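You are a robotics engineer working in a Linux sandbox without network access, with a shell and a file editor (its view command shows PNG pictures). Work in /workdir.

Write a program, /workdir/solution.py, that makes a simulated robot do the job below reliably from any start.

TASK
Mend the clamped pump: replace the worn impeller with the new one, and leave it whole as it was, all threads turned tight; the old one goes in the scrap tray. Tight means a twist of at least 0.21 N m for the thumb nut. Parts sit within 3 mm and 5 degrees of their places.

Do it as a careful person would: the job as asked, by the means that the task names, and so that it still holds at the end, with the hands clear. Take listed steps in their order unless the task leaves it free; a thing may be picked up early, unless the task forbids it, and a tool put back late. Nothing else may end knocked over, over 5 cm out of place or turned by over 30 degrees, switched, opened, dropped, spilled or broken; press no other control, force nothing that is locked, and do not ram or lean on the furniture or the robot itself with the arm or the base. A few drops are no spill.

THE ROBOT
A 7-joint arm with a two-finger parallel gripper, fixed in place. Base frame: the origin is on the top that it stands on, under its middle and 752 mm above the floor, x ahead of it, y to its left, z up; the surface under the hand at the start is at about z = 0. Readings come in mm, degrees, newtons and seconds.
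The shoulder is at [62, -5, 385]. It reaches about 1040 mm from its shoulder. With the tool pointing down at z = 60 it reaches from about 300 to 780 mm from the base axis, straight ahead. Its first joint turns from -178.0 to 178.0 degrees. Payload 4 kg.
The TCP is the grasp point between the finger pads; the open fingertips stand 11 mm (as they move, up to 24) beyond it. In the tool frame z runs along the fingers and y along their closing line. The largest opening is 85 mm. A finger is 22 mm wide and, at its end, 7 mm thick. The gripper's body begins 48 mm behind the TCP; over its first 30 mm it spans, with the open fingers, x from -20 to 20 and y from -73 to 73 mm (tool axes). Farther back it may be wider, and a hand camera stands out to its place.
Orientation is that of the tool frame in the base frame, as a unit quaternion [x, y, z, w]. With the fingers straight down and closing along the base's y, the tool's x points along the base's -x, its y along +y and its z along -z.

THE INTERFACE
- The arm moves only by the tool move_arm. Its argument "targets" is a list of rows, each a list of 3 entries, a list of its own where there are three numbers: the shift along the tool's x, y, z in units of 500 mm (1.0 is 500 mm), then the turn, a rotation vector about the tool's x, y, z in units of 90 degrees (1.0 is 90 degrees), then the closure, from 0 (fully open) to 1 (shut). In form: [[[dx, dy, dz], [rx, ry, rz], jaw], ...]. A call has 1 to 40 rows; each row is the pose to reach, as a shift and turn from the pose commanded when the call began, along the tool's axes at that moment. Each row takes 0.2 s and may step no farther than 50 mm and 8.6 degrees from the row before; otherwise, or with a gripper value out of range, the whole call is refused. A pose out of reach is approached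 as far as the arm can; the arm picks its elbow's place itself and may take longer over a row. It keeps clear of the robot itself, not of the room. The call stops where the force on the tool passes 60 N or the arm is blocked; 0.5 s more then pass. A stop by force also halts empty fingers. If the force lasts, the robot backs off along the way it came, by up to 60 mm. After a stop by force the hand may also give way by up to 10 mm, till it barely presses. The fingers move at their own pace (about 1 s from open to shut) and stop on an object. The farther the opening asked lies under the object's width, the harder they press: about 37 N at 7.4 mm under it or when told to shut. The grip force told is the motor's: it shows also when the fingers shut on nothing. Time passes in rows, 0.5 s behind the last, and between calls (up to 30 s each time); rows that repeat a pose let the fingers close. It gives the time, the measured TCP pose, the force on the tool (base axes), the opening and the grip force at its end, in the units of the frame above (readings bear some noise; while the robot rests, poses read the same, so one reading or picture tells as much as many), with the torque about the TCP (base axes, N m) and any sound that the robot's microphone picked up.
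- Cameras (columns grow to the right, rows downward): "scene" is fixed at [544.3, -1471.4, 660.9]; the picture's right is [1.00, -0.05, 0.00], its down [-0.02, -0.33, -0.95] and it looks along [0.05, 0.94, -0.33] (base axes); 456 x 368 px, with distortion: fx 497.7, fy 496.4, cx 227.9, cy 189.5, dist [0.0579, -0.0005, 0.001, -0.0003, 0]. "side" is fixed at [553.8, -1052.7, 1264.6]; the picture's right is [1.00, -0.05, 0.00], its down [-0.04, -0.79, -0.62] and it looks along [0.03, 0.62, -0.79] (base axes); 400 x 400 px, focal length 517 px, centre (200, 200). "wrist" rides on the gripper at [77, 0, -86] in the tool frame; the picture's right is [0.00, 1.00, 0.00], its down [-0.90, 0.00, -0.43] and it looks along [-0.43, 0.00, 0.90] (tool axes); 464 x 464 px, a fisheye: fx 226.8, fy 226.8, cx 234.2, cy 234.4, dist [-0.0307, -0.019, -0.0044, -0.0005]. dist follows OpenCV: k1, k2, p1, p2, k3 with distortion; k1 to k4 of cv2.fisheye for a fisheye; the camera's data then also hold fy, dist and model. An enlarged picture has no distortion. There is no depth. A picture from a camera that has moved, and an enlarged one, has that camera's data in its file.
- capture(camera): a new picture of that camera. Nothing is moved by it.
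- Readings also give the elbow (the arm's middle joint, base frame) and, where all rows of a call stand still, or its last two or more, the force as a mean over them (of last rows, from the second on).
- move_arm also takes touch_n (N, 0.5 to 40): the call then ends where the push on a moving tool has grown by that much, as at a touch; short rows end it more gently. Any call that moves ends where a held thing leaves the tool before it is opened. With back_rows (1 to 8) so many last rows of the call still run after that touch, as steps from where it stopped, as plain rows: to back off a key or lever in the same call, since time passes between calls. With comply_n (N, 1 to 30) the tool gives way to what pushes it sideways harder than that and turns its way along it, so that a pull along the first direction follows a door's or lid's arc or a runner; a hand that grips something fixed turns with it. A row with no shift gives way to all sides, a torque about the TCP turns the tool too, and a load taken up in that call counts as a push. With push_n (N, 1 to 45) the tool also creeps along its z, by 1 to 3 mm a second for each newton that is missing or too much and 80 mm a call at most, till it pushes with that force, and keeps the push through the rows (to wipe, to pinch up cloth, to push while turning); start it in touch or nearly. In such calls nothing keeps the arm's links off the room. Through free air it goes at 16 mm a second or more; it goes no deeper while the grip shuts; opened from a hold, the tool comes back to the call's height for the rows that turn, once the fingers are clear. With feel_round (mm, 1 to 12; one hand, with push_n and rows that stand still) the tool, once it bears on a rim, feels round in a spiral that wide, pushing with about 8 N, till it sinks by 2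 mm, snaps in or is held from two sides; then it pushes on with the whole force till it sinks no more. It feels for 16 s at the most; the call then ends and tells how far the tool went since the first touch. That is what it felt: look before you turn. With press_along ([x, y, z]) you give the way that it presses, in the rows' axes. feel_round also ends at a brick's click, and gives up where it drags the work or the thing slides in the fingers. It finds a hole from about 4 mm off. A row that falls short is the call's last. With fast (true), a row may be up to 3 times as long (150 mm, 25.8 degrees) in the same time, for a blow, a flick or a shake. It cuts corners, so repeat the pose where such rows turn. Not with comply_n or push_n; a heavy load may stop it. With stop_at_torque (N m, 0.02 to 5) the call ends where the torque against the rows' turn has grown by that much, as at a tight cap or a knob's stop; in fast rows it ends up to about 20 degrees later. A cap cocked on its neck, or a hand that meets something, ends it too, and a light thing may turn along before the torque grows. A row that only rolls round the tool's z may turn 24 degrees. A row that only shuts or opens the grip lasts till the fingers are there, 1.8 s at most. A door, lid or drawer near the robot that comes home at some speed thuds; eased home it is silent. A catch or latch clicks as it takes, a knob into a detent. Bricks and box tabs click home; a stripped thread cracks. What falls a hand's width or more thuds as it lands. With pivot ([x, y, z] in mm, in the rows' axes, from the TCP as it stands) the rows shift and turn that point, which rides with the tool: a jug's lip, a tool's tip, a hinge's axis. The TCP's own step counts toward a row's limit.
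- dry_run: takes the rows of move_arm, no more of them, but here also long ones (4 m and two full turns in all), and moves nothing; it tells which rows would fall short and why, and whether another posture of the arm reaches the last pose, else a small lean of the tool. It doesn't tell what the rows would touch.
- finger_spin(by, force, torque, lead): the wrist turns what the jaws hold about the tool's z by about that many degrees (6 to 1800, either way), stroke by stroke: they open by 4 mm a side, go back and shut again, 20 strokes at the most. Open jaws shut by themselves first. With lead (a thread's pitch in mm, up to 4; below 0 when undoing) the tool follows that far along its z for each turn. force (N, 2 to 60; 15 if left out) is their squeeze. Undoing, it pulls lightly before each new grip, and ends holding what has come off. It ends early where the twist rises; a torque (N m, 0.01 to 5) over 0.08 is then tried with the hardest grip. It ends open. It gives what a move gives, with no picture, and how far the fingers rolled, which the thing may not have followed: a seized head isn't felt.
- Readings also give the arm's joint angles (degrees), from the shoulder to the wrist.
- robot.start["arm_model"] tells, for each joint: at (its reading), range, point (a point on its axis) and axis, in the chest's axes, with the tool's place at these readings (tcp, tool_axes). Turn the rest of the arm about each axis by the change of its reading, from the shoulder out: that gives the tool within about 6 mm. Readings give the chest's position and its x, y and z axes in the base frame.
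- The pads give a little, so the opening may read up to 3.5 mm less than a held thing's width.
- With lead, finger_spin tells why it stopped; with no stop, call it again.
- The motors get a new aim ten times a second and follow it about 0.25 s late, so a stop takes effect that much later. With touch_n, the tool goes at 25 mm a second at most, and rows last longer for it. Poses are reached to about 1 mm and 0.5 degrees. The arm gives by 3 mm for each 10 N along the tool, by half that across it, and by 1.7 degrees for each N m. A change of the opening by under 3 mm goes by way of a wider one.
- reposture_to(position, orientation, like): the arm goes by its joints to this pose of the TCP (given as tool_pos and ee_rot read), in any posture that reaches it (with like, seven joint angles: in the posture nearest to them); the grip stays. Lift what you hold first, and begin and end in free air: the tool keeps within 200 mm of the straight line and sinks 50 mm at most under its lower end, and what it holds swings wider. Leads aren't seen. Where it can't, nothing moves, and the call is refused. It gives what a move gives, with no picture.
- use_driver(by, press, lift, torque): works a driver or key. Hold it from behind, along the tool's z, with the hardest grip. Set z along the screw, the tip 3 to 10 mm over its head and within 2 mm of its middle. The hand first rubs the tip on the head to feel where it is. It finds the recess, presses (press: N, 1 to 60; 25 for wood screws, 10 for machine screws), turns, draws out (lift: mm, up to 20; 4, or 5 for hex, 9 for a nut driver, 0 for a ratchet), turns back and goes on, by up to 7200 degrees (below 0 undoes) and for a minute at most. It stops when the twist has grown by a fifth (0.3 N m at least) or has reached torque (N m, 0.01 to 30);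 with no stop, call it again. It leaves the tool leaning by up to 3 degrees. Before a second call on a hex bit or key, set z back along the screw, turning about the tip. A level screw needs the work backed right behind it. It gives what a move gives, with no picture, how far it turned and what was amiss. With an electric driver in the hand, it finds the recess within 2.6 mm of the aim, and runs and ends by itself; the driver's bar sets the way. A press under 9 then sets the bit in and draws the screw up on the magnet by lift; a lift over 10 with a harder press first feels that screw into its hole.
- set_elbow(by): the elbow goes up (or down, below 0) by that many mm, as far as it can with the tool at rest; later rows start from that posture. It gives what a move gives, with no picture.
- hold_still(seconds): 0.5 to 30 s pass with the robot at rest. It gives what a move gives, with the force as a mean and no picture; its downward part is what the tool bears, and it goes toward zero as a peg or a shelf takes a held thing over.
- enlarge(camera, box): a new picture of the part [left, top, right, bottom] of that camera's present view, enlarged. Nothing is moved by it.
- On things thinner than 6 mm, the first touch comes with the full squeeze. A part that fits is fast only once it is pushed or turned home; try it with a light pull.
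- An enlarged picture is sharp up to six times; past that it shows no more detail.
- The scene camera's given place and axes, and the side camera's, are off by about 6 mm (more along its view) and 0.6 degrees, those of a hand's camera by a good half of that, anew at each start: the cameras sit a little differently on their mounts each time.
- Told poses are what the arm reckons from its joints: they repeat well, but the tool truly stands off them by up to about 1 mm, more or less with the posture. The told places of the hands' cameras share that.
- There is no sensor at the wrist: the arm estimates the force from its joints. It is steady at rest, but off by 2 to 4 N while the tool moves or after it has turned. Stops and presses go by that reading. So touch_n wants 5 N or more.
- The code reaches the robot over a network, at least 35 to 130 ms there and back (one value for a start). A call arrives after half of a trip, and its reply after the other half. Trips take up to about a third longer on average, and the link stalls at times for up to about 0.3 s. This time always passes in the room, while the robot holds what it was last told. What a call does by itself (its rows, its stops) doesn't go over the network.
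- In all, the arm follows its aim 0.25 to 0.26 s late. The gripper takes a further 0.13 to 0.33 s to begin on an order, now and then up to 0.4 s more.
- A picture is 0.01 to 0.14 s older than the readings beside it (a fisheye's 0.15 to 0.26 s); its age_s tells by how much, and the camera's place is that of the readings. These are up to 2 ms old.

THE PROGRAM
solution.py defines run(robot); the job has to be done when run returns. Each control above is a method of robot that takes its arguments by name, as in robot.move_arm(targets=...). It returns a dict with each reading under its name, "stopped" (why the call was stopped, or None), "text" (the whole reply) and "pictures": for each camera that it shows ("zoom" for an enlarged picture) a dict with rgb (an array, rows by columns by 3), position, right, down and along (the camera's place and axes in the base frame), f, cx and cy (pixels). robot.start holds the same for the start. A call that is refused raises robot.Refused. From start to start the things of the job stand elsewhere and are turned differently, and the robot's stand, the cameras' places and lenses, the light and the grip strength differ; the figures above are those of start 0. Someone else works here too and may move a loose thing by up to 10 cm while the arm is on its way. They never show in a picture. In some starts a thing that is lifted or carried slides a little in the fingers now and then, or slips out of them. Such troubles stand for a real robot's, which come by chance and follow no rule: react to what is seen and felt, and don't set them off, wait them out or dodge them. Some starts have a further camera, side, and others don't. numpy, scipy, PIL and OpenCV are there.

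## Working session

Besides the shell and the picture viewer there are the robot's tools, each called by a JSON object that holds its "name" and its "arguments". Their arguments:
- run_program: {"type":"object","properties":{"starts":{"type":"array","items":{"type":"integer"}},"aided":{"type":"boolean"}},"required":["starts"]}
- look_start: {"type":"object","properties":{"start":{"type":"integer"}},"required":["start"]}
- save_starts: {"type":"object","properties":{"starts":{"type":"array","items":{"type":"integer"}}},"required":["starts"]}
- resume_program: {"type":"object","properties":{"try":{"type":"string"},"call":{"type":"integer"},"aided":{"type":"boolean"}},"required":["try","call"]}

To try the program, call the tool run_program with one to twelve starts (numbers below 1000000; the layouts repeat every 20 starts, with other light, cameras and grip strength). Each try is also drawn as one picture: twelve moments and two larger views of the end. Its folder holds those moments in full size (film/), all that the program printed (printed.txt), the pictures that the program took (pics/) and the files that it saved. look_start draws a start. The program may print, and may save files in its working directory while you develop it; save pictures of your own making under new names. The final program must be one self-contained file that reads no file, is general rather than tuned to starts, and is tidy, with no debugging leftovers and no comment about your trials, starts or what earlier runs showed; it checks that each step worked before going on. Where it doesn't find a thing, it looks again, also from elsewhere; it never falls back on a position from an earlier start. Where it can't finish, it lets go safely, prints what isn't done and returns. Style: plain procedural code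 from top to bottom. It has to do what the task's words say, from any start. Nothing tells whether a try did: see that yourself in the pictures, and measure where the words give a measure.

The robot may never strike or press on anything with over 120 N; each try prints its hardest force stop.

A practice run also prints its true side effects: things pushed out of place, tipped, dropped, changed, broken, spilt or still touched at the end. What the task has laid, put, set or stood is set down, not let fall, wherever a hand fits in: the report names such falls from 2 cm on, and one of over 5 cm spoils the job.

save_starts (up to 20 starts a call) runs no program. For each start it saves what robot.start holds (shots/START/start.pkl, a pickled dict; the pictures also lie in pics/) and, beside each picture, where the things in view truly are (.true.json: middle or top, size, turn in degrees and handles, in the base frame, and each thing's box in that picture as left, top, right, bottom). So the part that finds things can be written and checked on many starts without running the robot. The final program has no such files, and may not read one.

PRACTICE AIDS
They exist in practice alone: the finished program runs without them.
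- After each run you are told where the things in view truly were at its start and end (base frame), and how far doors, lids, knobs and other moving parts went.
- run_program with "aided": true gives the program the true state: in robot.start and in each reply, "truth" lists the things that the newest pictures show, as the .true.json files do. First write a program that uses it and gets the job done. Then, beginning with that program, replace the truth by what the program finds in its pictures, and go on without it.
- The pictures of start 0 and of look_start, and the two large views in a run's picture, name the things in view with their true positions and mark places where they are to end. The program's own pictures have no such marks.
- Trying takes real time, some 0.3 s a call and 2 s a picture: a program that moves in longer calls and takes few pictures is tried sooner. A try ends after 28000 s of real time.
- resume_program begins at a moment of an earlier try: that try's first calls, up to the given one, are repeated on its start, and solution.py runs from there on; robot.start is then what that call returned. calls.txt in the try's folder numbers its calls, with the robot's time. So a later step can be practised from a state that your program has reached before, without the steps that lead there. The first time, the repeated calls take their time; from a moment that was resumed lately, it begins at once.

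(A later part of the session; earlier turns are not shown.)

```bash
cd /workdir && wc -l src/* && cat src/1_head.py src/2_vision.py
```

```text
  188 src/1_head.py
  349 src/2_vision.py
  200 src/3_scene.py
  247 src/4_motion.py
  348 src/5_handle.py
  298 src/6_job.py
 1630 total
"""Replace the worn impeller of the clamped pump.

Lengths are in mm, angles in degrees. A pose is a pair (position, rotation) in the base frame.
A part's origin is the middle of its underside. The hand's heading is the direction of its
camera side, and its twist is that heading counted from the arm's own direction.
"""
import re

import cv2
import numpy as np
from scipy import ndimage
from scipy.optimize import least_squares
from scipy.spatial import KDTree
from scipy.spatial.transform import Rotation

UP = np.array([0.0, 0.0, 1.0])
UNTURNED = Rotation.identity()

# The robot: lengths of its links, and how near to and far from the shoulder the wrist may be.
SHOULDER = np.array([60.0, 0.0, 385.0])
UPPER_ARM, FOREARM, HAND = 421.0, 314.0, 310.0
NEAREST, REACH = 250.0, 718.0
PAD, FINGERTIP = 16.0, 24.0
CAMERA_OUT = 77.0
MAX_TWIST, MAX_LEAN = 125.0, 81.0
STAND_LOW, STAND_HIGH, STAND_TOP = np.array([-100.0, -165.0]), np.array([125.0, 215.0]), 105.0

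# The pump: heights over the bench, the distance of each stud from the shaft, and the studs' pitch.
DECK_Z, SHAFT_TOP_Z, COVER_TOP_Z, THREAD_Z, STUD_TOP_Z = 172.0, 192.0, 204.0, 210.0, 215.0
STUD_OUT = 54.0
PITCH = 1.0

# How far the hand turns a nut in one stroke, and the twists (N m) asked for in turn to tighten it.
STROKE = 220.0
TIGHT_TORQUES = (0.34, 0.34, 0.34, 0.3, 0.3, 0.27, 0.27)

# The things: outer radius, height, height of the waist, and the tilt from which they settle upright.
RADIUS = {"nut": 14.0, "impeller": 28.0, "cover": 64.0, "tray": 105.0, "pump": 97.0}
HEIGHT = {"nut": 16.0, "impeller": 24.0, "cover": 47.0}
WAIST = {"nut": 8.0, "impeller": 5.0, "cover": 16.0}
TIPPING = {"nut": 33.0, "impeller": 55.0, "cover": 64.0}
COLOUR = {"nut": "brass", "impeller": "brass", "cover": "grey", "pump": "grey", "tray": "red"}
KIND = {"first nut": "nut", "second nut": "nut", "worn impeller": "impeller", "new impeller": "impeller",
        "cover": "cover", "tray": "tray", "pump": "pump"}
TRAY_FLOOR_Z = 4.0

# A thing's patch of colour seen from above: its height, its least half width, its least and most area.
PATCH = {"nut": (10, 3, 130, 1300), "impeller": (10, 4, 480, 4500), "cover": (25, 14, 2600, 13000),
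         "tray": (28, 25, 15000, 32000)}

# Ways to grip each part, the one for fitting it first: the point between the pads, the width there,
# the hand's headings and its largest lean in the part's axes, and the height that the tips keep over.
ALL_ROUND = np.arange(0.0, 360.0, 15.0)
NUT_GRIP_Z, NUT_WIDTH = 11.0, 27.7
GRIPS = {
    "nut": [([0, 0, NUT_GRIP_Z], NUT_WIDTH, ALL_ROUND, 180, -np.inf)],
    "impeller": [([0, 0, 22.5], 19.6, ALL_ROUND, 50, 14), ([0, 0, 3], 55.5, ALL_ROUND, 180, -np.inf)],
    "cover": [([0, 0, 42], 10.0, (90, 270), 50, 34), ([57, 0, 16], 19.0, (0, 180), 180, -np.inf),
              ([-57, 0, 16], 19.0, (0, 180), 180, -np.inf)],
}

# The map of the bench: cell size, half width, and the height of the tallest things on it.
CELL, MAP_HALF, TALLEST = 10.0, 1100.0, 290.0

LIGHT, WARMTH = 0, 1

state = {}


class Slipped(Exception):
    """The held part has left the fingers or shifted too far in them."""


class Stuck(Exception):
    """A step can't be done."""


# ---------------------------------------------------------------- geometry

def first(entry):
    return entry[0]


def wrap(angle, period=360.0):
    return (angle + period / 2) % period - period / 2


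def direction(angle):
    a = np.radians(angle)
    return np.stack([np.cos(a), np.sin(a), 0 * a], -1)


def bearing(vector):
    return np.degrees(np.arctan2(vector[1], vector[0]))


def azimuth(point):
    return bearing(point - SHOULDER)


def level_distance(a, b):
    return np.linalg.norm((np.asarray(a) - b)[..., :2], axis=-1)


def at_height(point, z):
    return np.array([point[0], point[1], z], float)


def turn(vector):
    return Rotation.from_rotvec(np.asarray(vector, float), degrees=True)


def facing(heading, lean=0.0):
    """The hand pointing down; a positive lean swings the fingers toward the camera side."""
    return turn(heading * UP) * turn([180, 0, 0]) * turn([0, lean, 0])


def tilt_of(axis):
    """The rotation vector that takes the vertical to this axis."""
    cross = np.cross(UP, axis)
    size = np.linalg.norm(cross)
    return cross / max(size, 1e-9) * np.degrees(np.arctan2(size, axis[2]))


def tilt_and_yaw(rotation, up=UP):
    tilt = tilt_of(rotation.apply(up))
    return tilt, bearing((turn(-tilt) * rotation).apply([1, 0, 0]))


def tilt_angle(rotation):
    return np.degrees(np.arccos(np.clip(rotation.apply(UP)[2], -1, 1)))


def compose(a, b):
    return a[0] + a[1].apply(b[0]), a[1] * b[1]


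def invert(pose):
    return -pose[1].inv().apply(pose[0]), pose[1].inv()


def placed(points, pose):
    return pose[0] + np.asarray(points, float) @ pose[1].as_matrix().T


def raised(pose, by, up=UP):
    return pose[0] + by * up, pose[1]


def turned_about(pose, point, rotation):
    """The pose turned about one of its own points."""
    return placed(point, pose) - (rotation * pose[1]).apply(point), rotation * pose[1]


# ---------------------------------------------------------------- shapes, each a list of convex solids

def drum(radius, low, high, x=0.0):
    ring = radius * direction(ALL_ROUND) + [x, 0, 0]
    return np.vstack([ring + low * UP, ring + high * UP])


def block(low, high):
    x, y = [np.linspace(a, b, int((b - a) / 8) + 2) for a, b in zip(low[:2], high[:2])]
    return np.stack(np.meshgrid(x, y, [low[2], high[2]]), -1).reshape(-1, 3)


SOLIDS = {
    "nut": [drum(8, 0, 5), drum(13.8, 5, 15.5)],
    "impeller": [drum(28, 0, 3), drum(24, 3, 12), drum(10, 12, 24)],
    "cover": [drum(43, 0, 32), drum(9.5, 0, 32, STUD_OUT), drum(9.5, 0, 32, -STUD_OUT),
              block([-5, -21, 32], [5, 21, 47])],
    "tray": [block([-80, -65, -4], [80, 65, 0]),
             block([-80, -65, 0], [80, -59, 31]), block([-80, 59, 0], [80, 65, 31]),
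             block([-80, -65, 0], [-74, 65, 31]), block([74, -65, 0], [80, 65, 31])],
    "pump": [drum(45, -10, 0), drum(5, 0, 20), drum(3, 0, 43, STUD_OUT), drum(3, 0, 43, -STUD_OUT),
             block([-64, -10, -10], [64, 10, 0]), block([-13, -75, -164], [13, -48, -22]),
             block([-70, -85, -172], [70, 55, -164])],
}


def surface(kind, pose):
    return placed(np.vstack(SOLIDS[kind]), pose)


def lowest(kind, pose):
    return surface(kind, pose)[:, 2].min()


# ---------------------------------------------------------------- cameras

def project(picture, points):
    """Pixel indices of points; those that the camera can't see land far outside."""
    offset = np.asarray(points, float) - picture["position"]
    x, y, z = offset @ picture["right"], offset @ picture["down"], offset @ picture["along"]
    across = np.hypot(x, y) + 1e-9
    angle = np.arctan2(across, z)
    k = picture.get("dist")
    if picture.get("model") == "fisheye":
        a2 = np.minimum(angle, 1.2) ** 2
        radius = angle * (1 + a2 * (k[0] + a2 * (k[1] + a2 * (k[2] + a2 * k[3]))))
    else:
        radius = np.tan(np.minimum(angle, 1.2))
        if k is not None:
            r2 = np.minimum(radius, 1.0) ** 2
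            radius = radius * (1 + r2 * (k[0] + r2 * k[1]))
    radius = np.where(angle < 1.2, radius, 50.0)
    u = picture["cx"] + picture["f"] * radius * x / across
    v = picture["cy"] + picture.get("fy", picture["f"]) * radius * y / across
    return np.stack([u, v], -1) - 0.5


def remounted(picture, error):
    """The picture with its camera shifted and turned by a mounting error in its own axes."""
    axes = np.stack([picture["right"], picture["down"], picture["along"]], 1)
    right, down, along = (axes @ turn(error[3:6]).as_matrix()).T
    return dict(picture, position=picture["position"] + axes @ error[:3],
                right=right, down=down, along=along)


def sample(picture, image, points):
    """The values of an image of this camera at a two-dimensional array of points."""
    pixels = project(picture, points).astype(np.float32)
    return cv2.remap(image.astype(np.float32), pixels[..., 0], pixels[..., 1], cv2.INTER_LINEAR)


def level_grid(centre, half, step):
    ticks = np.arange(-half, half + step / 2, step)
    x, y = np.meshgrid(ticks, ticks, indexing="ij")
    return np.stack([x, y, 0 * x], -1) + centre


def disc(radius):
    size = 2 * int(round(radius)) + 1
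    return cv2.getStructuringElement(cv2.MORPH_ELLIPSE, (size, size))


def colours(picture):
    """Masks of anything green, the well lit mat, brass, the red tray, all the rest, and white paper."""
    hsv = cv2.cvtColor(cv2.GaussianBlur(picture["rgb"], (0, 0), 0.7), cv2.COLOR_RGB2HSV)
    hue, saturation, value = hsv[..., 0] * 2.0, hsv[..., 1] / 255.0, hsv[..., 2] / 1.0
    green = (hue > 105) & (hue < 180) & (saturation > 0.15) & (value > 30)
    usual = np.median(value[green]) if green.any() else 110.0
    brass = (hue > 18) & (hue < 80) & (saturation > 0.3) & (value > 0.2 * usual)
    red = ((hue < 14) | (hue > 335)) & (saturation > 0.35) & (value > 0.25 * usual)
    return {"green": green, "mat": green & (value > 0.45 * usual), "brass": brass, "red": red,
            "grey": ~(green | brass | red), "paper": (saturation < 0.25) & (value > 1.15 * usual) & ~green}


def channels(picture):
    """The picture's light and its warmth, which is red less blue."""
    rgb = picture["rgb"].astype(np.float32) + 15.0
    return [rgb.mean(2), rgb[..., 0] - rgb[..., 2]]


# ---------------------------------------------------------------- outlines of the parts
# An outline has one row for each edge point: its place (3), its outward normal (3), its channel,
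# its sign (1: falls outward, -1: rises, 0: either), and how far the edge lies below the point
# where the wall under it faces the camera.

def edge_rows(points, normals, channel, sign, wall=0.0):
    return np.column_stack([points, normals, np.tile([channel, sign, wall], (len(points), 1))])


def circle_edge(radius, z, count, channel, sign, wall=0.0, x=0.0):
    normals = direction(np.arange(count) * 360.0 / count)
    return edge_rows(normals * radius + [x, 0, z], normals, channel, sign, wall)


def straight_edge(normal_angle, distance, spots, z, channel, sign):
    normal, along = direction(normal_angle), direction(normal_angle + 90.0)
    points = [normal * distance + along * spot + z * UP for spot in spots]
    return edge_rows(points, [normal] * len(spots), channel, sign)


def cover_outline():
    rows = [circle_edge(3.35, 32, 24, LIGHT, -1, x=x) for x in (-STUD_OUT, STUD_OUT)]
    spots = np.array([26.0, 29.0, 32.0, 35.0])
    for angle in np.arange(15.0, 360.0, 30.0):
        rows += [straight_edge(angle - 90, 1.45, spots, 32.2, LIGHT, 1),
                 straight_edge(angle + 90, 1.45, -spots, 32.2, LIGHT, 1),
                 straight_edge(angle, 37.1, [-0.4, 0.4], 32.2, LIGHT, 1),
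                 straight_edge(angle, 23.9, [-0.4, 0.4], 32.2, LIGHT, -1)]
    return np.vstack(rows)


def bore_edges(z):
    return [straight_edge(angle, 5.15, np.linspace(-2.2, 2.2, 9), z, LIGHT, -1) for angle in range(30, 360, 60)]


OUTLINE = {
    "cover": cover_outline(),
    "impeller": np.vstack([circle_edge(27.85, 3, 60, WARMTH, 0, wall=3), circle_edge(9, 24, 24, LIGHT, 0),
                           *bore_edges(24)]),
    "nut": np.vstack([circle_edge(3.3, 16, 36, LIGHT, -1), circle_edge(12.5, 16, 48, LIGHT, 0),
                      circle_edge(13.7, 14.8, 47, WARMTH, 1, wall=9)]),
}

# What shows of a part that has been turned over about its waist.
UNDERSIDE = {
    "impeller": np.vstack([circle_edge(27.7, 10, 60, WARMTH, 0, wall=3), circle_edge(7.2, 10, 36, LIGHT, 0),
                           *bore_edges(8.5)]),
    "nut": np.vstack([circle_edge(3.3, 15, 24, LIGHT, 0), circle_edge(4.4, 16, 30, LIGHT, 0),
                      circle_edge(8.1, 16, 36, LIGHT, 0), circle_edge(13.4, 11, 47, WARMTH, 1)]),
}


# ---------------------------------------------------------------- fitting outlines to pictures

def behind_fingers(picture, points):
    position, rotation = picture["tool"]
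    rays = points + np.linspace(0, 0.7, 36)[:, None, None] * (picture["position"] - points)
    x, y, z = np.moveaxis((rays - position) @ rotation.as_matrix(), -1, 0)
    beside = abs(y) - picture["gap"] / 2
    pads = (abs(x) < 12.5) & (beside > -1.2) & (beside < 16) & (z < FINGERTIP + 1)
    links = (abs(x) < 20) & (beside > 0) & (beside < 14 - z) & (z < -10)
    return (pads | links | ((abs(x) < 38) & (abs(y) < 75) & (z < -48))).any(0)


def visible_edges(picture, outline, pose):
    """The rows of the outline that this camera sees when the part is at the pose."""
    rows = outline.copy()
    eye = pose[1].inv().apply(picture["position"] - pose[0])
    rows[:, 2] -= rows[:, 8] * (((eye - rows[:, :3]) * rows[:, 3:6]).sum(1) > 0)
    points = placed(rows[:, :3], pose)
    pixels = project(picture, points)
    inside = ((pixels > 4) & (pixels < np.array(picture["rgb"].shape[1::-1]) - 5)).all(1)
    return rows[inside & ~behind_fingers(picture, points)]


def edge_pixels(picture, rows, pose):
    """Where the edge points fall in the picture, and their outward normals there."""
    points = placed(rows[:, :3], pose)
    pixels = project(picture, points)
    along = project(picture, points + 0.1 * pose[1].apply(np.cross(UP, rows[:, 3:6]))) - pixels
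    along /= np.linalg.norm(along, axis=1)[:, None] + 1e-12
    return pixels, np.column_stack([-along[:, 1], along[:, 0]])


def pixels_per_mm(picture, point):
    return picture["f"] / np.linalg.norm(point - picture["position"])


def search(picture, outline, pose, reach, rotations):
    """Slide the outline level by up to reach, in each rotation, to where edges agree with it best."""
    top = outline[:, 2].max() * UP
    middle = placed(top, pose)
    shrink = min(1.0, 2.2 / pixels_per_mm(picture, middle))
    span = int(reach * pixels_per_mm(picture, middle) * shrink) + 1
    images = [cv2.resize(image, None, fx=shrink, fy=shrink, interpolation=cv2.INTER_AREA)
              for image in channels(picture)]
    fields = []
    for image in images:
        slope = np.stack(np.gradient(cv2.GaussianBlur(image, (0, 0), 0.9))[::-1], -1)
        slope /= (np.linalg.norm(slope, axis=2) + 0.03 * images[LIGHT])[..., None]
        fields.append(np.pad(slope, ((span, span + 1), (span, span + 1), (0, 0))))
    best = (-1.0, np.zeros(2), pose[1])
    for rotation in rotations:
        trial = middle - rotation.apply(top), rotation
        rows = visible_edges(picture, outline, trial)
        if len(rows) < 20:
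            continue
        pixels, normals = edge_pixels(picture, rows, trial)
        corners = np.rint((pixels + 0.5) * shrink - 0.5).astype(int)
        score = np.zeros((2 * span + 1, 2 * span + 1), np.float32)
        for (u, v), normal, row in zip(corners, normals.astype(np.float32), rows):
            window = fields[int(row[6])][v:v + 2 * span + 1, u:u + 2 * span + 1]
            agreement = window[..., 0] * normal[0] + window[..., 1] * normal[1]
            score += -float(row[7]) * agreement if row[7] else abs(agreement)
        _, peak, _, spot = cv2.minMaxLoc(score / len(rows))
        if peak > best[0]:
            best = (peak, (np.array(spot) - span) / shrink, rotation)
    goal, moved = project(picture, middle) + best[1], middle.copy()
    for _ in range(3):
        here = project(picture, moved)
        slopes = (project(picture, moved + np.eye(3)[:2]) - here).T
        moved[:2] += np.linalg.lstsq(slopes, goal - here, rcond=None)[0]
    return moved - best[2].apply(top), best[2]


def find_edges(picture, outline, pose, width):
    """Edges within width of the outline: their rows, pixels, normals, and the share found."""
    rows = visible_edges(picture, outline, pose)
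    if len(rows) < 20:
        return rows[:0], np.zeros((0, 2)), np.zeros((0, 2)), 0.0
    pixels, normals = edge_pixels(picture, rows, pose)
    span = max(2.0, width * pixels_per_mm(picture, pose[0]))
    steps = np.arange(-np.ceil(span) - 3, np.ceil(span) + 3.1, 0.25)
    lines = (pixels[:, None] + steps[:, None] * normals[:, None]).astype(np.float32)
    light, warmth = [cv2.remap(cv2.GaussianBlur(image, (0, 0), 0.8), lines[..., 0], lines[..., 1],
                               cv2.INTER_CUBIC, borderMode=cv2.BORDER_REPLICATE)
                     for image in channels(picture)]
    profiles = np.where(rows[:, 6:7] == LIGHT, light, warmth) / light.mean(1, keepdims=True)
    fall = -4 * ndimage.gaussian_filter1d(profiles, 3, axis=1, order=1, mode="nearest")
    fall = np.where(rows[:, 7:8] == 0, abs(fall), fall * rows[:, 7:8])
    peaks = (fall == ndimage.maximum_filter1d(fall, 3, axis=1)) & (abs(steps) <= span)
    merit = peaks * (fall > 0.012) * np.sqrt(abs(fall)) * np.exp(-(steps / span) ** 2)
    found = merit.max(1) > 0
    hits = lines[np.arange(len(rows)), merit.argmax(1)]
    return rows[found], hits[found], normals[found], found.mean()


def edge_errors(picture, edges, pose):
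    rows, hits, normals, _ = edges
    pixels = project(picture, placed(rows[:, :3], pose))
    return ((pixels - hits) * normals).sum(1) / pixels_per_mm(picture, pose[0])


def softened(errors, scale):
    """Residuals whose squares grow only slowly for stray edges."""
    return np.sign(errors) * np.sqrt(np.log1p((errors / scale) ** 2))


def refine(picture, outline, pose, doubt, widths=(1.5, 0.8, 0.5)):
    """Fit a pose to the picture; doubt tells how far its x, y, z and turns about them may be off.

    Returns the pose and the share of the outline that lies on edges.
    """
    top = outline[:, 2].max() * UP
    scale = max(0.15, 0.4 / pixels_per_mm(picture, pose[0]))

    def changed(change):
        return turned_about((pose[0] + change[:3] * doubt[:3], pose[1]), top, turn(change[3:] * doubt[3:]))

    def residuals(change, edges, width):
        errors = edge_errors(picture, edges, changed(change))
        return np.append(softened(errors, max(scale, width / 3)), change)

    change = np.zeros(6)
    for width in widths:
        edges = find_edges(picture, outline, changed(change), width)
        if len(edges[0]) < 15:
            return pose, 0.0
        change = least_squares(residuals, change, args=(edges, width), max_nfev=15).x
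    errors = edge_errors(picture, edges, changed(change))
    return changed(change), edges[3] * np.mean(abs(errors) < 1.7 * scale)


def yawed(rotation, kind, span=90):
    """The rotation turned about its own axis through the yaws in which the part looks different."""
    yaws = {"nut": [0], "impeller": range(-30, 30, 6), "cover": range(-span, span + 1, 3)}[kind]
    return [rotation * turn(yaw * UP) for yaw in yaws]


def turned_over(kind, pose):
    return turned_about(pose, WAIST[kind] * UP, turn(pose[1].apply([180, 0, 0])))


def fit_underside(picture, kind, guess):
    """The pose and the quality of the fit, if the part near the guess is in truth turned over."""
    if kind not in UNDERSIDE:
        return guess, 0.0
    pose = search(picture, UNDERSIDE[kind], guess, 6, yawed(guess[1], kind))
    pose, quality = refine(picture, UNDERSIDE[kind], pose, np.array([3, 3, 3, 4, 4, 4]))
    return turned_over(kind, pose), quality


def fit_upright(picture, kind, place, reach):
    """The pose of a part that stands upright near the place and at its height, or None."""
    pose = search(picture, OUTLINE[kind], (place, UNTURNED), reach, yawed(UNTURNED, kind))
    pose, quality = refine(picture, OUTLINE[kind], pose, np.array([3, 3, 0.5, 0.2, 0.2, 5]))
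    if (quality < 0.55 or abs(pose[0][2] - place[2]) > 5 or tilt_angle(pose[1]) > 4
            or fit_underside(picture, kind, pose)[1] > quality):
        return None
    eye, top = picture["position"], OUTLINE[kind][:, 2].max() * UP
    ray = placed(top, pose) - eye
    return eye + ray * (place[2] + top[2] - eye[2]) / ray[2] - top, turn(tilt_and_yaw(pose[1])[1] * UP)


def fit_freely(picture, kind, guesses, reach):
    """The pose of a part that shows one of its faces and lies near one of the guesses, or None."""
    best = None, 0.5
    for guess in guesses:
        pose = search(picture, OUTLINE[kind], guess, reach, yawed(guess[1], kind, 12))
        top = refine(picture, OUTLINE[kind], pose, np.array([3, 3, 3, 4, 4, 4]))
        best = max(best, top, fit_underside(picture, kind, guess), key=lambda fit: fit[1])
        if best[1] > 0.7:
            break
    return best[0]


# ---------------------------------------------------------------- fitting silhouettes to pictures

def silhouette(picture, kind, pose):
    mask = np.zeros(picture["rgb"].shape[:2], np.uint8)
    for solid in SOLIDS[kind]:
        pixels = np.rint(project(picture, placed(solid, pose))).astype(np.int32)
        if abs(pixels).max() < 4 * len(mask):
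            cv2.fillConvexPoly(mask, cv2.convexHull(pixels), 1)
    return mask


def evidence(picture, kind, neighbours):
    """How much each pixel's colour speaks for (up to 1) or against (down to -1) a part of this kind."""
    masks = colours(picture)
    ground, grey = masks["green"] | masks["red"], masks["grey"]
    if kind == "cover":
        image = np.where(grey, 1.0, -1.0)
    else:
        image = 1.0 * masks["brass"] - ground + max(-0.5, 0.6 - 3 * grey.mean()) * grey
    for other, pose in neighbours:
        image[(silhouette(picture, other, pose) > 0) & (image > 0)] = 0
    return image.astype(np.float32)


def fit_silhouettes(pictures, kind, place, neighbours):
    """The pose of a part that lies in any way near the place, from views from several sides, or None."""
    views = [(picture, evidence(picture, kind, neighbours)) for picture in pictures]
    middle = HEIGHT[kind] / 2 * UP

    def scored(pose):
        pose, total = raised(pose, max(0.0, -lowest(kind, pose))), 0.0
        for picture, image in views:
            mask = silhouette(picture, kind, pose)
            total += cv2.mean(image, mask)[0] * cv2.countNonZero(mask) / pixels_per_mm(picture, pose[0]) ** 2
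        return total, pose

    def climb(best, step):
        for _ in range(8):
            before = best[0]
            for axis in np.vstack([np.eye(3), -np.eye(3)]):
                tipped = turned_about(best[1], middle, turn(np.degrees(step / RADIUS[kind]) * axis))
                best = max(best, scored(tipped), scored(raised(best[1], step, axis)), key=first)
            if best[0] == before:
                break
        return best

    beam = [scored(turned_about((place, UNTURNED), middle, way)) for way in Rotation.create_group("I")]
    for share, keep in ((0.3, 24), (0.15, 10), (0.07, 4), (0.03, 2), (0.015, 1)):
        beam = sorted((climb(entry, share * RADIUS[kind]) for entry in beam), key=first)[-keep:]
    pose, contrasts = beam[0][1], []
    for picture, image in views:
        mask = silhouette(picture, kind, pose)
        around = cv2.dilate(mask, disc(4 * pixels_per_mm(picture, pose[0]))) - mask
        contrasts.append(cv2.mean(image, mask)[0] - cv2.mean(np.maximum(image, 0), around)[0])
    return pose if np.median(contrasts) > 0.5 else None
```

```bash
cd /workdir && cat src/3_scene.py src/4_motion.py
```

```text
# ---------------------------------------------------------------- finding things in wide views

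def disc_mean(image, radius):
    kernel = disc(radius).astype(np.float32)
    return cv2.filter2D(image, -1, kernel / kernel.sum())


def pump_candidates(picture):
    """Poses of the cover, best first: two brass nuts a stud spacing apart with a dark lid between."""
    masks = colours(picture)
    grid = level_grid(at_height(picture["position"], COVER_TOP_Z + 13), 520, 2.0)
    brass = sample(picture, masks["brass"], grid)
    likeness = disc_mean(brass, 6) - 0.6 * disc_mean(brass, 14)
    likeness = cv2.GaussianBlur(likeness, (0, 0), 1.5)
    peaks = (likeness == ndimage.maximum_filter(likeness, 11)) & (likeness > 0.3)
    nuts, merits = grid[peaks], likeness[peaks]
    found = []
    for i, j in zip(*np.triu_indices(len(nuts), 1)):
        misfit = abs(level_distance(nuts[i], nuts[j]) - 2 * STUD_OUT)
        if misfit < 16:
            middle = at_height((nuts[i] + nuts[j]) / 2, COVER_TOP_Z)
            other = masks["mat"] | masks["paper"] | masks["brass"]
            lid = 1 - sample(picture, other, level_grid(middle, 26, 2.0)).mean()
            pose = at_height(middle, DECK_Z), turn(bearing(nuts[i] - nuts[j]) * UP)
            if lid > 0.4:
                found.append((merits[i] + merits[j] + 2 * lid - misfit / 20, pose))
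    return [pose for _, pose in sorted(found, key=lambda item: -item[0])[:3]]


def behind_pump(picture, points):
    eye = picture["position"]
    hidden = np.zeros(points.shape[:-1], bool)
    for z in np.arange(30.0, min(225.0, eye[2]), 10.0):
        passing = points + (eye - points) * ((z - points[..., 2:]) / (eye[2] - points[..., 2:]))
        x, y, _ = np.moveaxis(placed(passing, invert(state["places"]["pump"])), -1, 0)
        hidden |= (np.hypot(x, y) < 47) | ((abs(x) < 68) & (abs(y) < 15) & (z > DECK_Z - 15))
    return hidden


def look_alikes(name):
    """The kinds and poses of the other known things that have this thing's colour."""
    return [(KIND[other], pose) for other, pose in state["places"].items()
            if other != name and COLOUR[KIND[other]] == COLOUR[KIND[name]]]


def patches(picture, name, level=0.0):
    """Patches with the colour and about the size of this thing, on the bench or at a level on the pump."""
    z, core, least, most = PATCH[KIND[name]]
    masks, colour, pump = colours(picture), COLOUR[KIND[name]], state["places"]["pump"]
    if level:
        grid = level_grid(at_height(pump[0], level + z), 80, 2.0)
        mask = sample(picture, masks[colour], grid) > 0.5
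    else:
        grid = level_grid(at_height(picture["position"], z), min(1.6 * picture["position"][2], 700), 2.0)
        mask = (sample(picture, masks[colour], grid) > 0.5) & ~behind_pump(picture, grid)
    if name == "tray":
        mask = ndimage.binary_fill_holes(mask)
    for kind, pose in look_alikes(name):
        mask &= sample(picture, cv2.dilate(silhouette(picture, kind, pose), disc(2)), grid) < 0.5
    mask = cv2.morphologyEx(mask.astype(np.uint8), cv2.MORPH_CLOSE, disc(2))
    labels, count = ndimage.label(cv2.morphologyEx(mask, cv2.MORPH_OPEN, disc(core / 2)))
    ground = (sample(picture, masks["mat"] | masks["red"], grid) > 0.5) | (level_distance(grid, pump[0]) < 100)
    found = []
    for label in range(1, count + 1):
        patch = labels == label
        if least < 4 * patch.sum() < most:
            around = cv2.dilate(patch.astype(np.uint8), disc(8)).astype(bool) & ~patch
            place = at_height(grid[patch].mean(0), level)
            if ground[around].mean() > 0.25 and level_distance(place, SHOULDER) < 985:
                found.append((place, grid[patch][:, :2]))
    return found


def ground_shares(picture, points):
    """How much of these points shows the mat, and how much the tray."""
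    masks = colours(picture)
    return [sample(picture, masks[colour], points).mean() for colour in ("mat", "red")]


# ---------------------------------------------------------------- the map of free space
# Obstacles are columns (x, y, top); the hand and the forearm are balls (x, y, z, radius).

def carve(picture):
    """Mark as empty all space through which this camera sees the mat."""
    mat = colours(picture)["mat"].astype(np.uint8)
    mat = cv2.morphologyEx(mat, cv2.MORPH_OPEN, disc(4))
    if picture.get("model") != "fisheye":
        mat = cv2.erode(mat, disc(5))
    for layer, z in zip(state["filled"], state["layers"]):
        layer &= sample(picture, mat, state["cells"] + z * UP) < 0.9


def note_place(name, pose):
    """Remember where a known thing is, and take it out of the map of the unknown ones."""
    state["places"][name] = pose
    state["filled"][:, level_distance(state["cells"], pose[0]) < RADIUS[KIND[name]] + 15] = False


def obstacles(ignore=None, spread=0.0):
    """All that may stand on the bench but one known thing; the unknown things are widened by spread."""
    filled, cells = state["filled"], state["cells"]
    tops = filled[0] * (filled * (state["layers"][:, None, None] + 10)).max(0)
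    tops[((cells[..., :2] > STAND_LOW) & (cells[..., :2] < STAND_HIGH)).all(-1)] = STAND_TOP
    tops = cv2.dilate(tops.astype(np.float32), disc(spread / CELL))
    known = [surface(KIND[name], pose) for name, pose in state["places"].items() if name != ignore]
    return np.vstack([cells[tops > 0] + tops[tops > 0, None] * UP, *known, *state["felt"]])


def wrist_and_elbow(pose):
    """Where these joints are when the hand is at the pose and the elbow on top."""
    wrist = pose[0] - HAND * pose[1].apply(UP)
    span = np.linalg.norm(wrist - SHOULDER)
    along = (wrist - SHOULDER) / span
    over = (UP - along[2] * along) / np.linalg.norm(UP - along[2] * along)
    out = min((span ** 2 + UPPER_ARM ** 2 - FOREARM ** 2) / (2 * span), UPPER_ARM)
    return wrist, SHOULDER + out * along + np.sqrt(UPPER_ARM ** 2 - out ** 2) * over


def overreach(pose):
    """1 if the wrist would be too far from the shoulder or bent too much, -1 if too near, else 0."""
    wrist, elbow = wrist_and_elbow(pose)
    if np.linalg.norm(wrist - SHOULDER) > REACH or (wrist - elbow) @ pose[1].apply(UP) < -0.33 * FOREARM:
        return 1
    return -1 if level_distance(wrist, SHOULDER) < NEAREST else 0


def within_reach(pose):
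    """The pose, leaning outward or inward as much as the arm needs to get there."""
    for _ in range(60):
        if not overreach(pose):
            break
        pose = pose[0], turn(overreach(pose) * direction(azimuth(pose[0]) - 90.0)) * pose[1]
    return pose


def arm_balls(pose, opening):
    side = opening / 2
    paired = np.array([[7, side + 4, 19, 5], [-7, side + 4, 19, 5], [0, side + 5, 5, 12],
                       [0, side + 12, -14, 16], [0, side + 22, -45, 24], [50, 28, -145, 24]])
    balls = np.vstack([paired, paired * [1, -1, 1, 1], [75, 0, -90, 22], [-38, 0, -88, 22], [0, 0, -85, 42],
                       [0, 0, -130, 42], [0, 0, -180, 42], [0, 0, -240, 48], [0, 0, -HAND, 65]])
    wrist, elbow = wrist_and_elbow(pose)
    forearm = [[*(wrist + share * (elbow - wrist)), 65] for share in (0.25, 0.5)]
    return np.vstack([np.column_stack([placed(balls[:, :3], pose), balls[:, 3]]), forearm])


def lift_needed(pose, columns):
    """How far the pose must rise, or may sink, for the arm and its load to pass well over the columns."""
    balls = arm_balls(pose, max(state["reading"]["finger_gap"], 85 * (1 - state["jaw"])))
    if state["held"]:
        balls = np.vstack([balls, np.insert(surface(KIND[state["held"]], compose(pose, state["grip"]))[::3], 3, 0, 1)])
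    columns = columns[level_distance(columns, pose[0]) < level_distance(balls[:, :3], pose[0]).max() + 95]
    spans = (balls[:, 3:] + 28) ** 2 - level_distance(balls[:, None, :3], columns) ** 2
    lifts = columns[:, 2] + np.sqrt(abs(spans)) - balls[:, 2:3]
    return lifts[spans > 0].max(initial=55 - (balls[:, 2] - balls[:, 3]).min())


def best_hand(options, floor, ignore=None):
    """Of options (cost, hand pose, width between the pads), the one with most room for least cost."""
    columns = obstacles(ignore)
    columns = columns[(columns[:, 2] > floor + 10) & (level_distance(columns, options[0][1][0]) < 450)]
    best, best_cost = None, 600.0
    for cost, pose, width in sorted(options, key=first):
        if cost >= best_cost:
            break
        lean = 180 - tilt_angle(pose[1])
        if lean > MAX_LEAN or overreach(pose) or overreach(raised(pose, -40, pose[1].apply(UP))):
            continue
        twist = abs(wrap(tilt_and_yaw(pose[1], -UP)[1] - azimuth(pose[0])))
        balls = arm_balls(pose, width + 16)
        body = balls[:, 3] > 20
        if twist > MAX_TWIST or (balls[body, 2] - 1.4 * balls[body, 3]).min() < floor:
            continue
        offsets = balls[:, None, :3] - columns
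        offsets[..., 2] = np.maximum(offsets[..., 2], 0)
        room = np.linalg.norm(offsets, axis=2).min(1, initial=200.0) - balls[:, 3]
        wanted = np.minimum(balls[:, 3] + 3, 30)
        cost += 0.08 * twist + lean ** 2 / 90 + (4 * np.maximum(0, wanted - room) ** 2 / wanted).sum()
        if cost < best_cost and room[body].min() > 0:
            best, best_cost = (pose, width), cost
    if best is None:
        raise Stuck("the hand has no room or reach there")
    return best


def free_spot(name, wanted):
    """Bare mat near the hand and well within reach, if possible as far from tall things as wanted."""
    columns, out = obstacles(name), level_distance(state["cells"], SHOULDER)
    cells = state["cells"][(out > 320) & (out < 690)]
    room = KDTree(columns[:, :2]).query(cells[:, :2])[0] - RADIUS[KIND[name]]
    hand_room = KDTree(columns[columns[:, 2] > 70, :2]).query(cells[:, :2])[0]
    cost = (2 * level_distance(cells, tool()[0]) + 4 * np.maximum(0, 70 - room)
            + 4 * np.maximum(0, wanted - hand_room)
            + 3 * np.maximum(0, abs(level_distance(cells, SHOULDER) - 530) - 70))
    cost[(room < 30) | (hand_room < 110)] = np.inf
    if not np.isfinite(cost.min()):
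        raise Stuck(f"there is no free place for the {name}")
    return cells[cost.argmin()]


# ---------------------------------------------------------------- moving the arm

def tool():
    reading = state["reading"]
    return np.array(reading["tool_pos"], float), Rotation.from_quat(reading["ee_rot"])


def present_twist():
    position, rotation = state["aim"]
    last_joint = state["reading"]["joint angles"][6]
    return last_joint + wrap(tilt_and_yaw(rotation, -UP)[1] - azimuth(position) - last_joint)


def jaw_for(opening):
    return float(np.clip(1 - opening / 85.0, 0, 1))


def use(control, **arguments):
    """Run one of the robot's own motions and take the aim from where it ends."""
    state["reading"] = getattr(state["robot"], control)(**arguments)
    state["aim"] = tool()
    return state["reading"]


def has_width(width):
    return abs(state["reading"]["finger_gap"] - width) < 3.5


def send(path, jaws, loaded, options):
    """One move_arm call. Rows count from the commanded pose, so that is tracked as the aim."""
    back = invert(state["aim"])
    steps = [compose(back, pose) for pose in path]
    rows = [[(shift / 500).tolist(), (rotation.as_rotvec(degrees=True) / 90).tolist(), jaw]
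            for (shift, rotation), jaw in zip(steps, jaws)]
    for before, row in zip(rows, rows[1:]):
        vector = np.array(row[1])
        if np.linalg.norm(vector - before[1]) > 2:
            row[1] = (vector * (1 - 4 / np.linalg.norm(vector))).tolist()
    reply = use("move_arm", targets=rows, **options)
    state["jaw"] = jaws[-1]
    if reply["stopped"] or "out of reach" in reply["text"]:
        return False
    shift, rotation = compose(invert(path[-1]), tool())
    trust = 0.0 if loaded else 0.35 if np.linalg.norm(shift) < 2.0 else 0.9
    state["aim"] = compose(path[-1], (trust * shift, turn(trust * rotation.as_rotvec(degrees=True))))
    return True


def follow(path, jaws=None, loaded=False, **options):
    """Go through the poses; tell whether the last was reached. Loaded: the hand bears on something."""
    jaws = jaws or [state["jaw"]] * len(path)
    for done in range(0, len(path), 40):
        arrived = send(path[done:done + 40], jaws[done:done + 40], loaded, options)
        if state["held"] and not arrived and "force" not in (state["reading"]["stopped"] or ""):
            send([state["aim"]] * 3, [1.0] * 3, True, {})
        if state["held"] and state["reading"]["finger_gap"] < 4.0:
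            name, state["held"] = state["held"], None
            state["places"][name] = at_height(tool()[0], 0), UNTURNED
            raise Slipped(f"the {name} slipped out of the fingers")
        if not arrived:
            return False
    return True


def line(start, end, step):
    vector = (end[1] * start[1].inv()).as_rotvec(degrees=True)
    count = int(max(np.linalg.norm(end[0] - start[0]) / step, np.linalg.norm(vector) / 7.5)) + 1
    return [(start[0] + share * (end[0] - start[0]), turn(share * vector) * start[1])
            for share in np.arange(1, count + 1) / count]


def move(pose, step=20.0):
    if not follow(line(state["aim"], pose, step)):
        raise Stuck("the arm was stopped on its way")


def rest(loaded=False):
    follow([state["aim"]], loaded=loaded)


def set_jaw(jaw):
    follow([state["aim"]], [jaw], loaded=True)


def settle(pose):
    """Ease the hand to a pose nearby and nudge it to stand there closely; False if it meets something."""
    if not any(follow(line(state["aim"], pose, 5.0), touch_n=12) for _ in range(2)):
        return False
    for _ in range(5):
        if level_distance(tool()[0], pose[0]) < 0.4 or np.linalg.norm(state["reading"]["ft_force"]) > 12:
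            break
        move(pose)
    return True


def lower(pose, force, past=3.0, near=1.0, up=UP):
    """Go down to a little past the pose, unless something bears first; the height left over it."""
    for _ in range(4):
        before = (tool()[0] - pose[0]) @ up
        start = raised(pose, (state["aim"][0] - pose[0]) @ up, up)
        through = follow(line(start, raised(pose, -past, up), 3.0), loaded=True, touch_n=force)
        left = (tool()[0] - pose[0]) @ up
        if through or left < near or before - left < 0.7:
            break
    return left


def rise(by, step=10.0):
    move(within_reach(raised(state["aim"], by)), step)


def lift_elbow():
    """Bring the elbow back over the arm if it has wandered to one side."""
    elbow = np.array(state["reading"]["elbow"]) - SHOULDER
    sideways = elbow @ direction(azimuth(tool()[0]) + 90.0)
    if abs(sideways) > 120 + 1.2 * abs(present_twist()):
        use("set_elbow", by=300)


def travel(goal):
    """Go to a pose in an arc about the robot, just high enough over what stands on the way."""
    start = state["aim"]
    shares = np.linspace(0, 1, 41)
    sweep = azimuth(goal[0]) - azimuth(start[0])
    radii = np.interp(shares, [0, 1], level_distance([start[0], goal[0]], SHOULDER))
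    points = at_height(SHOULDER, 0) + radii[:, None] * direction(azimuth(start[0]) + shares * sweep)
    (tilt_from, heading), (tilt_to, goal_heading) = [tilt_and_yaw(pose[1], -UP) for pose in (start, goal)]
    swing = wrap(goal_heading - azimuth(goal[0])) - present_twist() + sweep

    def rotation_at(share):
        return turn(tilt_from + share * (tilt_to - tilt_from)) * facing(heading + share * swing)

    columns = obstacles(spread=30.0)
    z = ndimage.maximum_filter1d([lift_needed((point, rotation_at(share)), columns)
                                  for point, share in zip(points, shares)], 3)
    z[0], z[-1] = max(z[0], start[0][2]), max(z[-1], goal[0][2])
    z = np.minimum(np.maximum.accumulate(z), np.maximum.accumulate(z[::-1])[::-1])

    corners = np.vstack([start[0], points + z[:, None] * UP, goal[0]])
    progress = np.concatenate([[0], shares, [1]])
    effort = np.maximum(np.linalg.norm(np.diff(corners, axis=0), axis=1) / (25 if state["held"] else 35),
                        np.diff(progress) * (abs(swing) + np.linalg.norm(tilt_to - tilt_from)) / 7.0)
    effort = np.concatenate([[0], np.cumsum(effort + 1e-6)])
    path = [start]
    for done in np.linspace(0, effort[-1], int(effort[-1]) + 2)[1:]:
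        position = np.array([np.interp(done, effort, column) for column in corners.T])
        path += line(path[-1], within_reach((position, rotation_at(np.interp(done, effort, progress)))), 45.0)
    if not follow(path[1:]):
        raise Stuck("the arm was stopped on its way")


def take_posture():
    """Bring the arm into its plain posture: elbow on top, hand down, camera on the far side."""
    angle, out, z = azimuth(tool()[0]), 440.0, 430.0
    position = at_height(SHOULDER, z) + out * direction(angle)
    up = z + HAND - SHOULDER[2]
    span = np.hypot(out, up)
    elbow = np.degrees(np.arccos((span ** 2 - UPPER_ARM ** 2 - FOREARM ** 2) / (2 * UPPER_ARM * FOREARM)))
    shoulder = np.degrees(np.arctan2(out, up) - np.arcsin(FOREARM * np.sin(np.radians(elbow)) / span))
    try:
        use("reposture_to", position=position.tolist(), orientation=facing(angle).as_quat().tolist(),
            like=[float(joint) for joint in (angle, shoulder, 0, elbow, 0, 180 - shoulder - elbow, 0)])
    except state["robot"].Refused:
        travel((position, facing(angle)))
        use("set_elbow", by=300)


# ---------------------------------------------------------------- looking with the hand camera

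def labelled(picture):
    return dict(picture, tool=tool(), gap=state["reading"]["finger_gap"])


def wide_view():
    picture = labelled(state["robot"].capture(camera="wrist")["pictures"]["wrist"])
    picture = remounted(picture, state["mount_error"])
    carve(picture)
    return picture


def raw_close_up(kind, pose, margin):
    """An enlarged picture, with the camera's data as told, of where a part of this kind would be."""
    camera = state["camera"]
    moved = compose(tool(), invert(camera["tool"]))
    camera = dict(camera, position=placed(camera["position"], moved),
                  **{axis: moved[1].apply(camera[axis]) for axis in ("right", "down", "along")})
    camera = remounted(camera, state["mount_error"])
    pixels = project(camera, placed(OUTLINE[kind][:, :3], pose))
    size = min(camera["rgb"].shape[:2])
    half = np.ptp(pixels, axis=0).max() / 2 + margin * pixels_per_mm(camera, pose[0])
    half = np.clip(half, size / 12, size / 4)
    middle = np.clip((pixels.min(0) + pixels.max(0)) / 2, half, size - half)
    box = [int(value) for value in (*(middle - half), *(middle + half))]
    return labelled(state["robot"].enlarge(camera="wrist", box=box)["pictures"]["zoom"])


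def close_up(kind, pose, margin=8.0):
    return remounted(raw_close_up(kind, pose, margin), state["mount_error"])


def viewpoint(place, z, twist=0.0, back=CAMERA_OUT):
    """A hand pose at this height, back from the place by as much as the camera stands out unless told."""
    heading = azimuth(place) + twist
    position = at_height(place, z) - back * direction(heading)
    farthest = np.sqrt(REACH ** 2 - (z + HAND - SHOULDER[2]) ** 2) - 15
    out = np.clip(level_distance(position, SHOULDER), 310, farthest)
    return at_height(SHOULDER, z) + out * direction(azimuth(position)), facing(heading)


def go_and_look(view):
    """Come to rest at a viewpoint, or as far over it as the things below ask for."""
    travel(raised(view, max(0.0, lift_needed(view, obstacles(spread=10.0)))))
    rest()


def calibrate(pictures, pose):
    """Fit the camera's mounting error to views of the cover from several sides; the cover's pose, or None."""
    doubt = np.concatenate([[3, 3, 4, 0.4, 0.4, 0.4], [20, 20, 5],
                            np.tile([0.2, 0.2, 0.2, 0.05, 0.05, 0.05], len(pictures))])

    def unpacked(change):
        change = change * doubt
        views = [remounted(picture, change[:6] + own)
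                 for picture, own in zip(pictures, change[9:].reshape(-1, 6))]
        return views, (pose[0] + [change[6], change[7], 0], turn(change[8] * UP) * pose[1])

    def residuals(change):
        views, cover = unpacked(change)
        errors = [softened(edge_errors(view, found, cover), scale) for view, found in zip(views, edges)]
        return np.concatenate([np.concatenate(errors) * scale / 0.25, change])

    edges = []
    for picture in pictures:
        seen = search(picture, OUTLINE["cover"], pose, 20, yawed(pose[1], "cover", 6))
        seen, quality = refine(picture, OUTLINE["cover"], seen, np.array([4, 4, 4, 1, 1, 3]))
        if quality < 0.5:
            return None
        edges.append(find_edges(picture, OUTLINE["cover"], seen, 0.5))
    change = np.zeros(len(doubt))
    for scale in (10.0, 0.25):
        change = least_squares(residuals, change, max_nfev=12).x
    if abs(change[9:]).max() > 8:
        return None
    state["mount_error"] = (change * doubt)[:6]
    return unpacked(change)[1]
```

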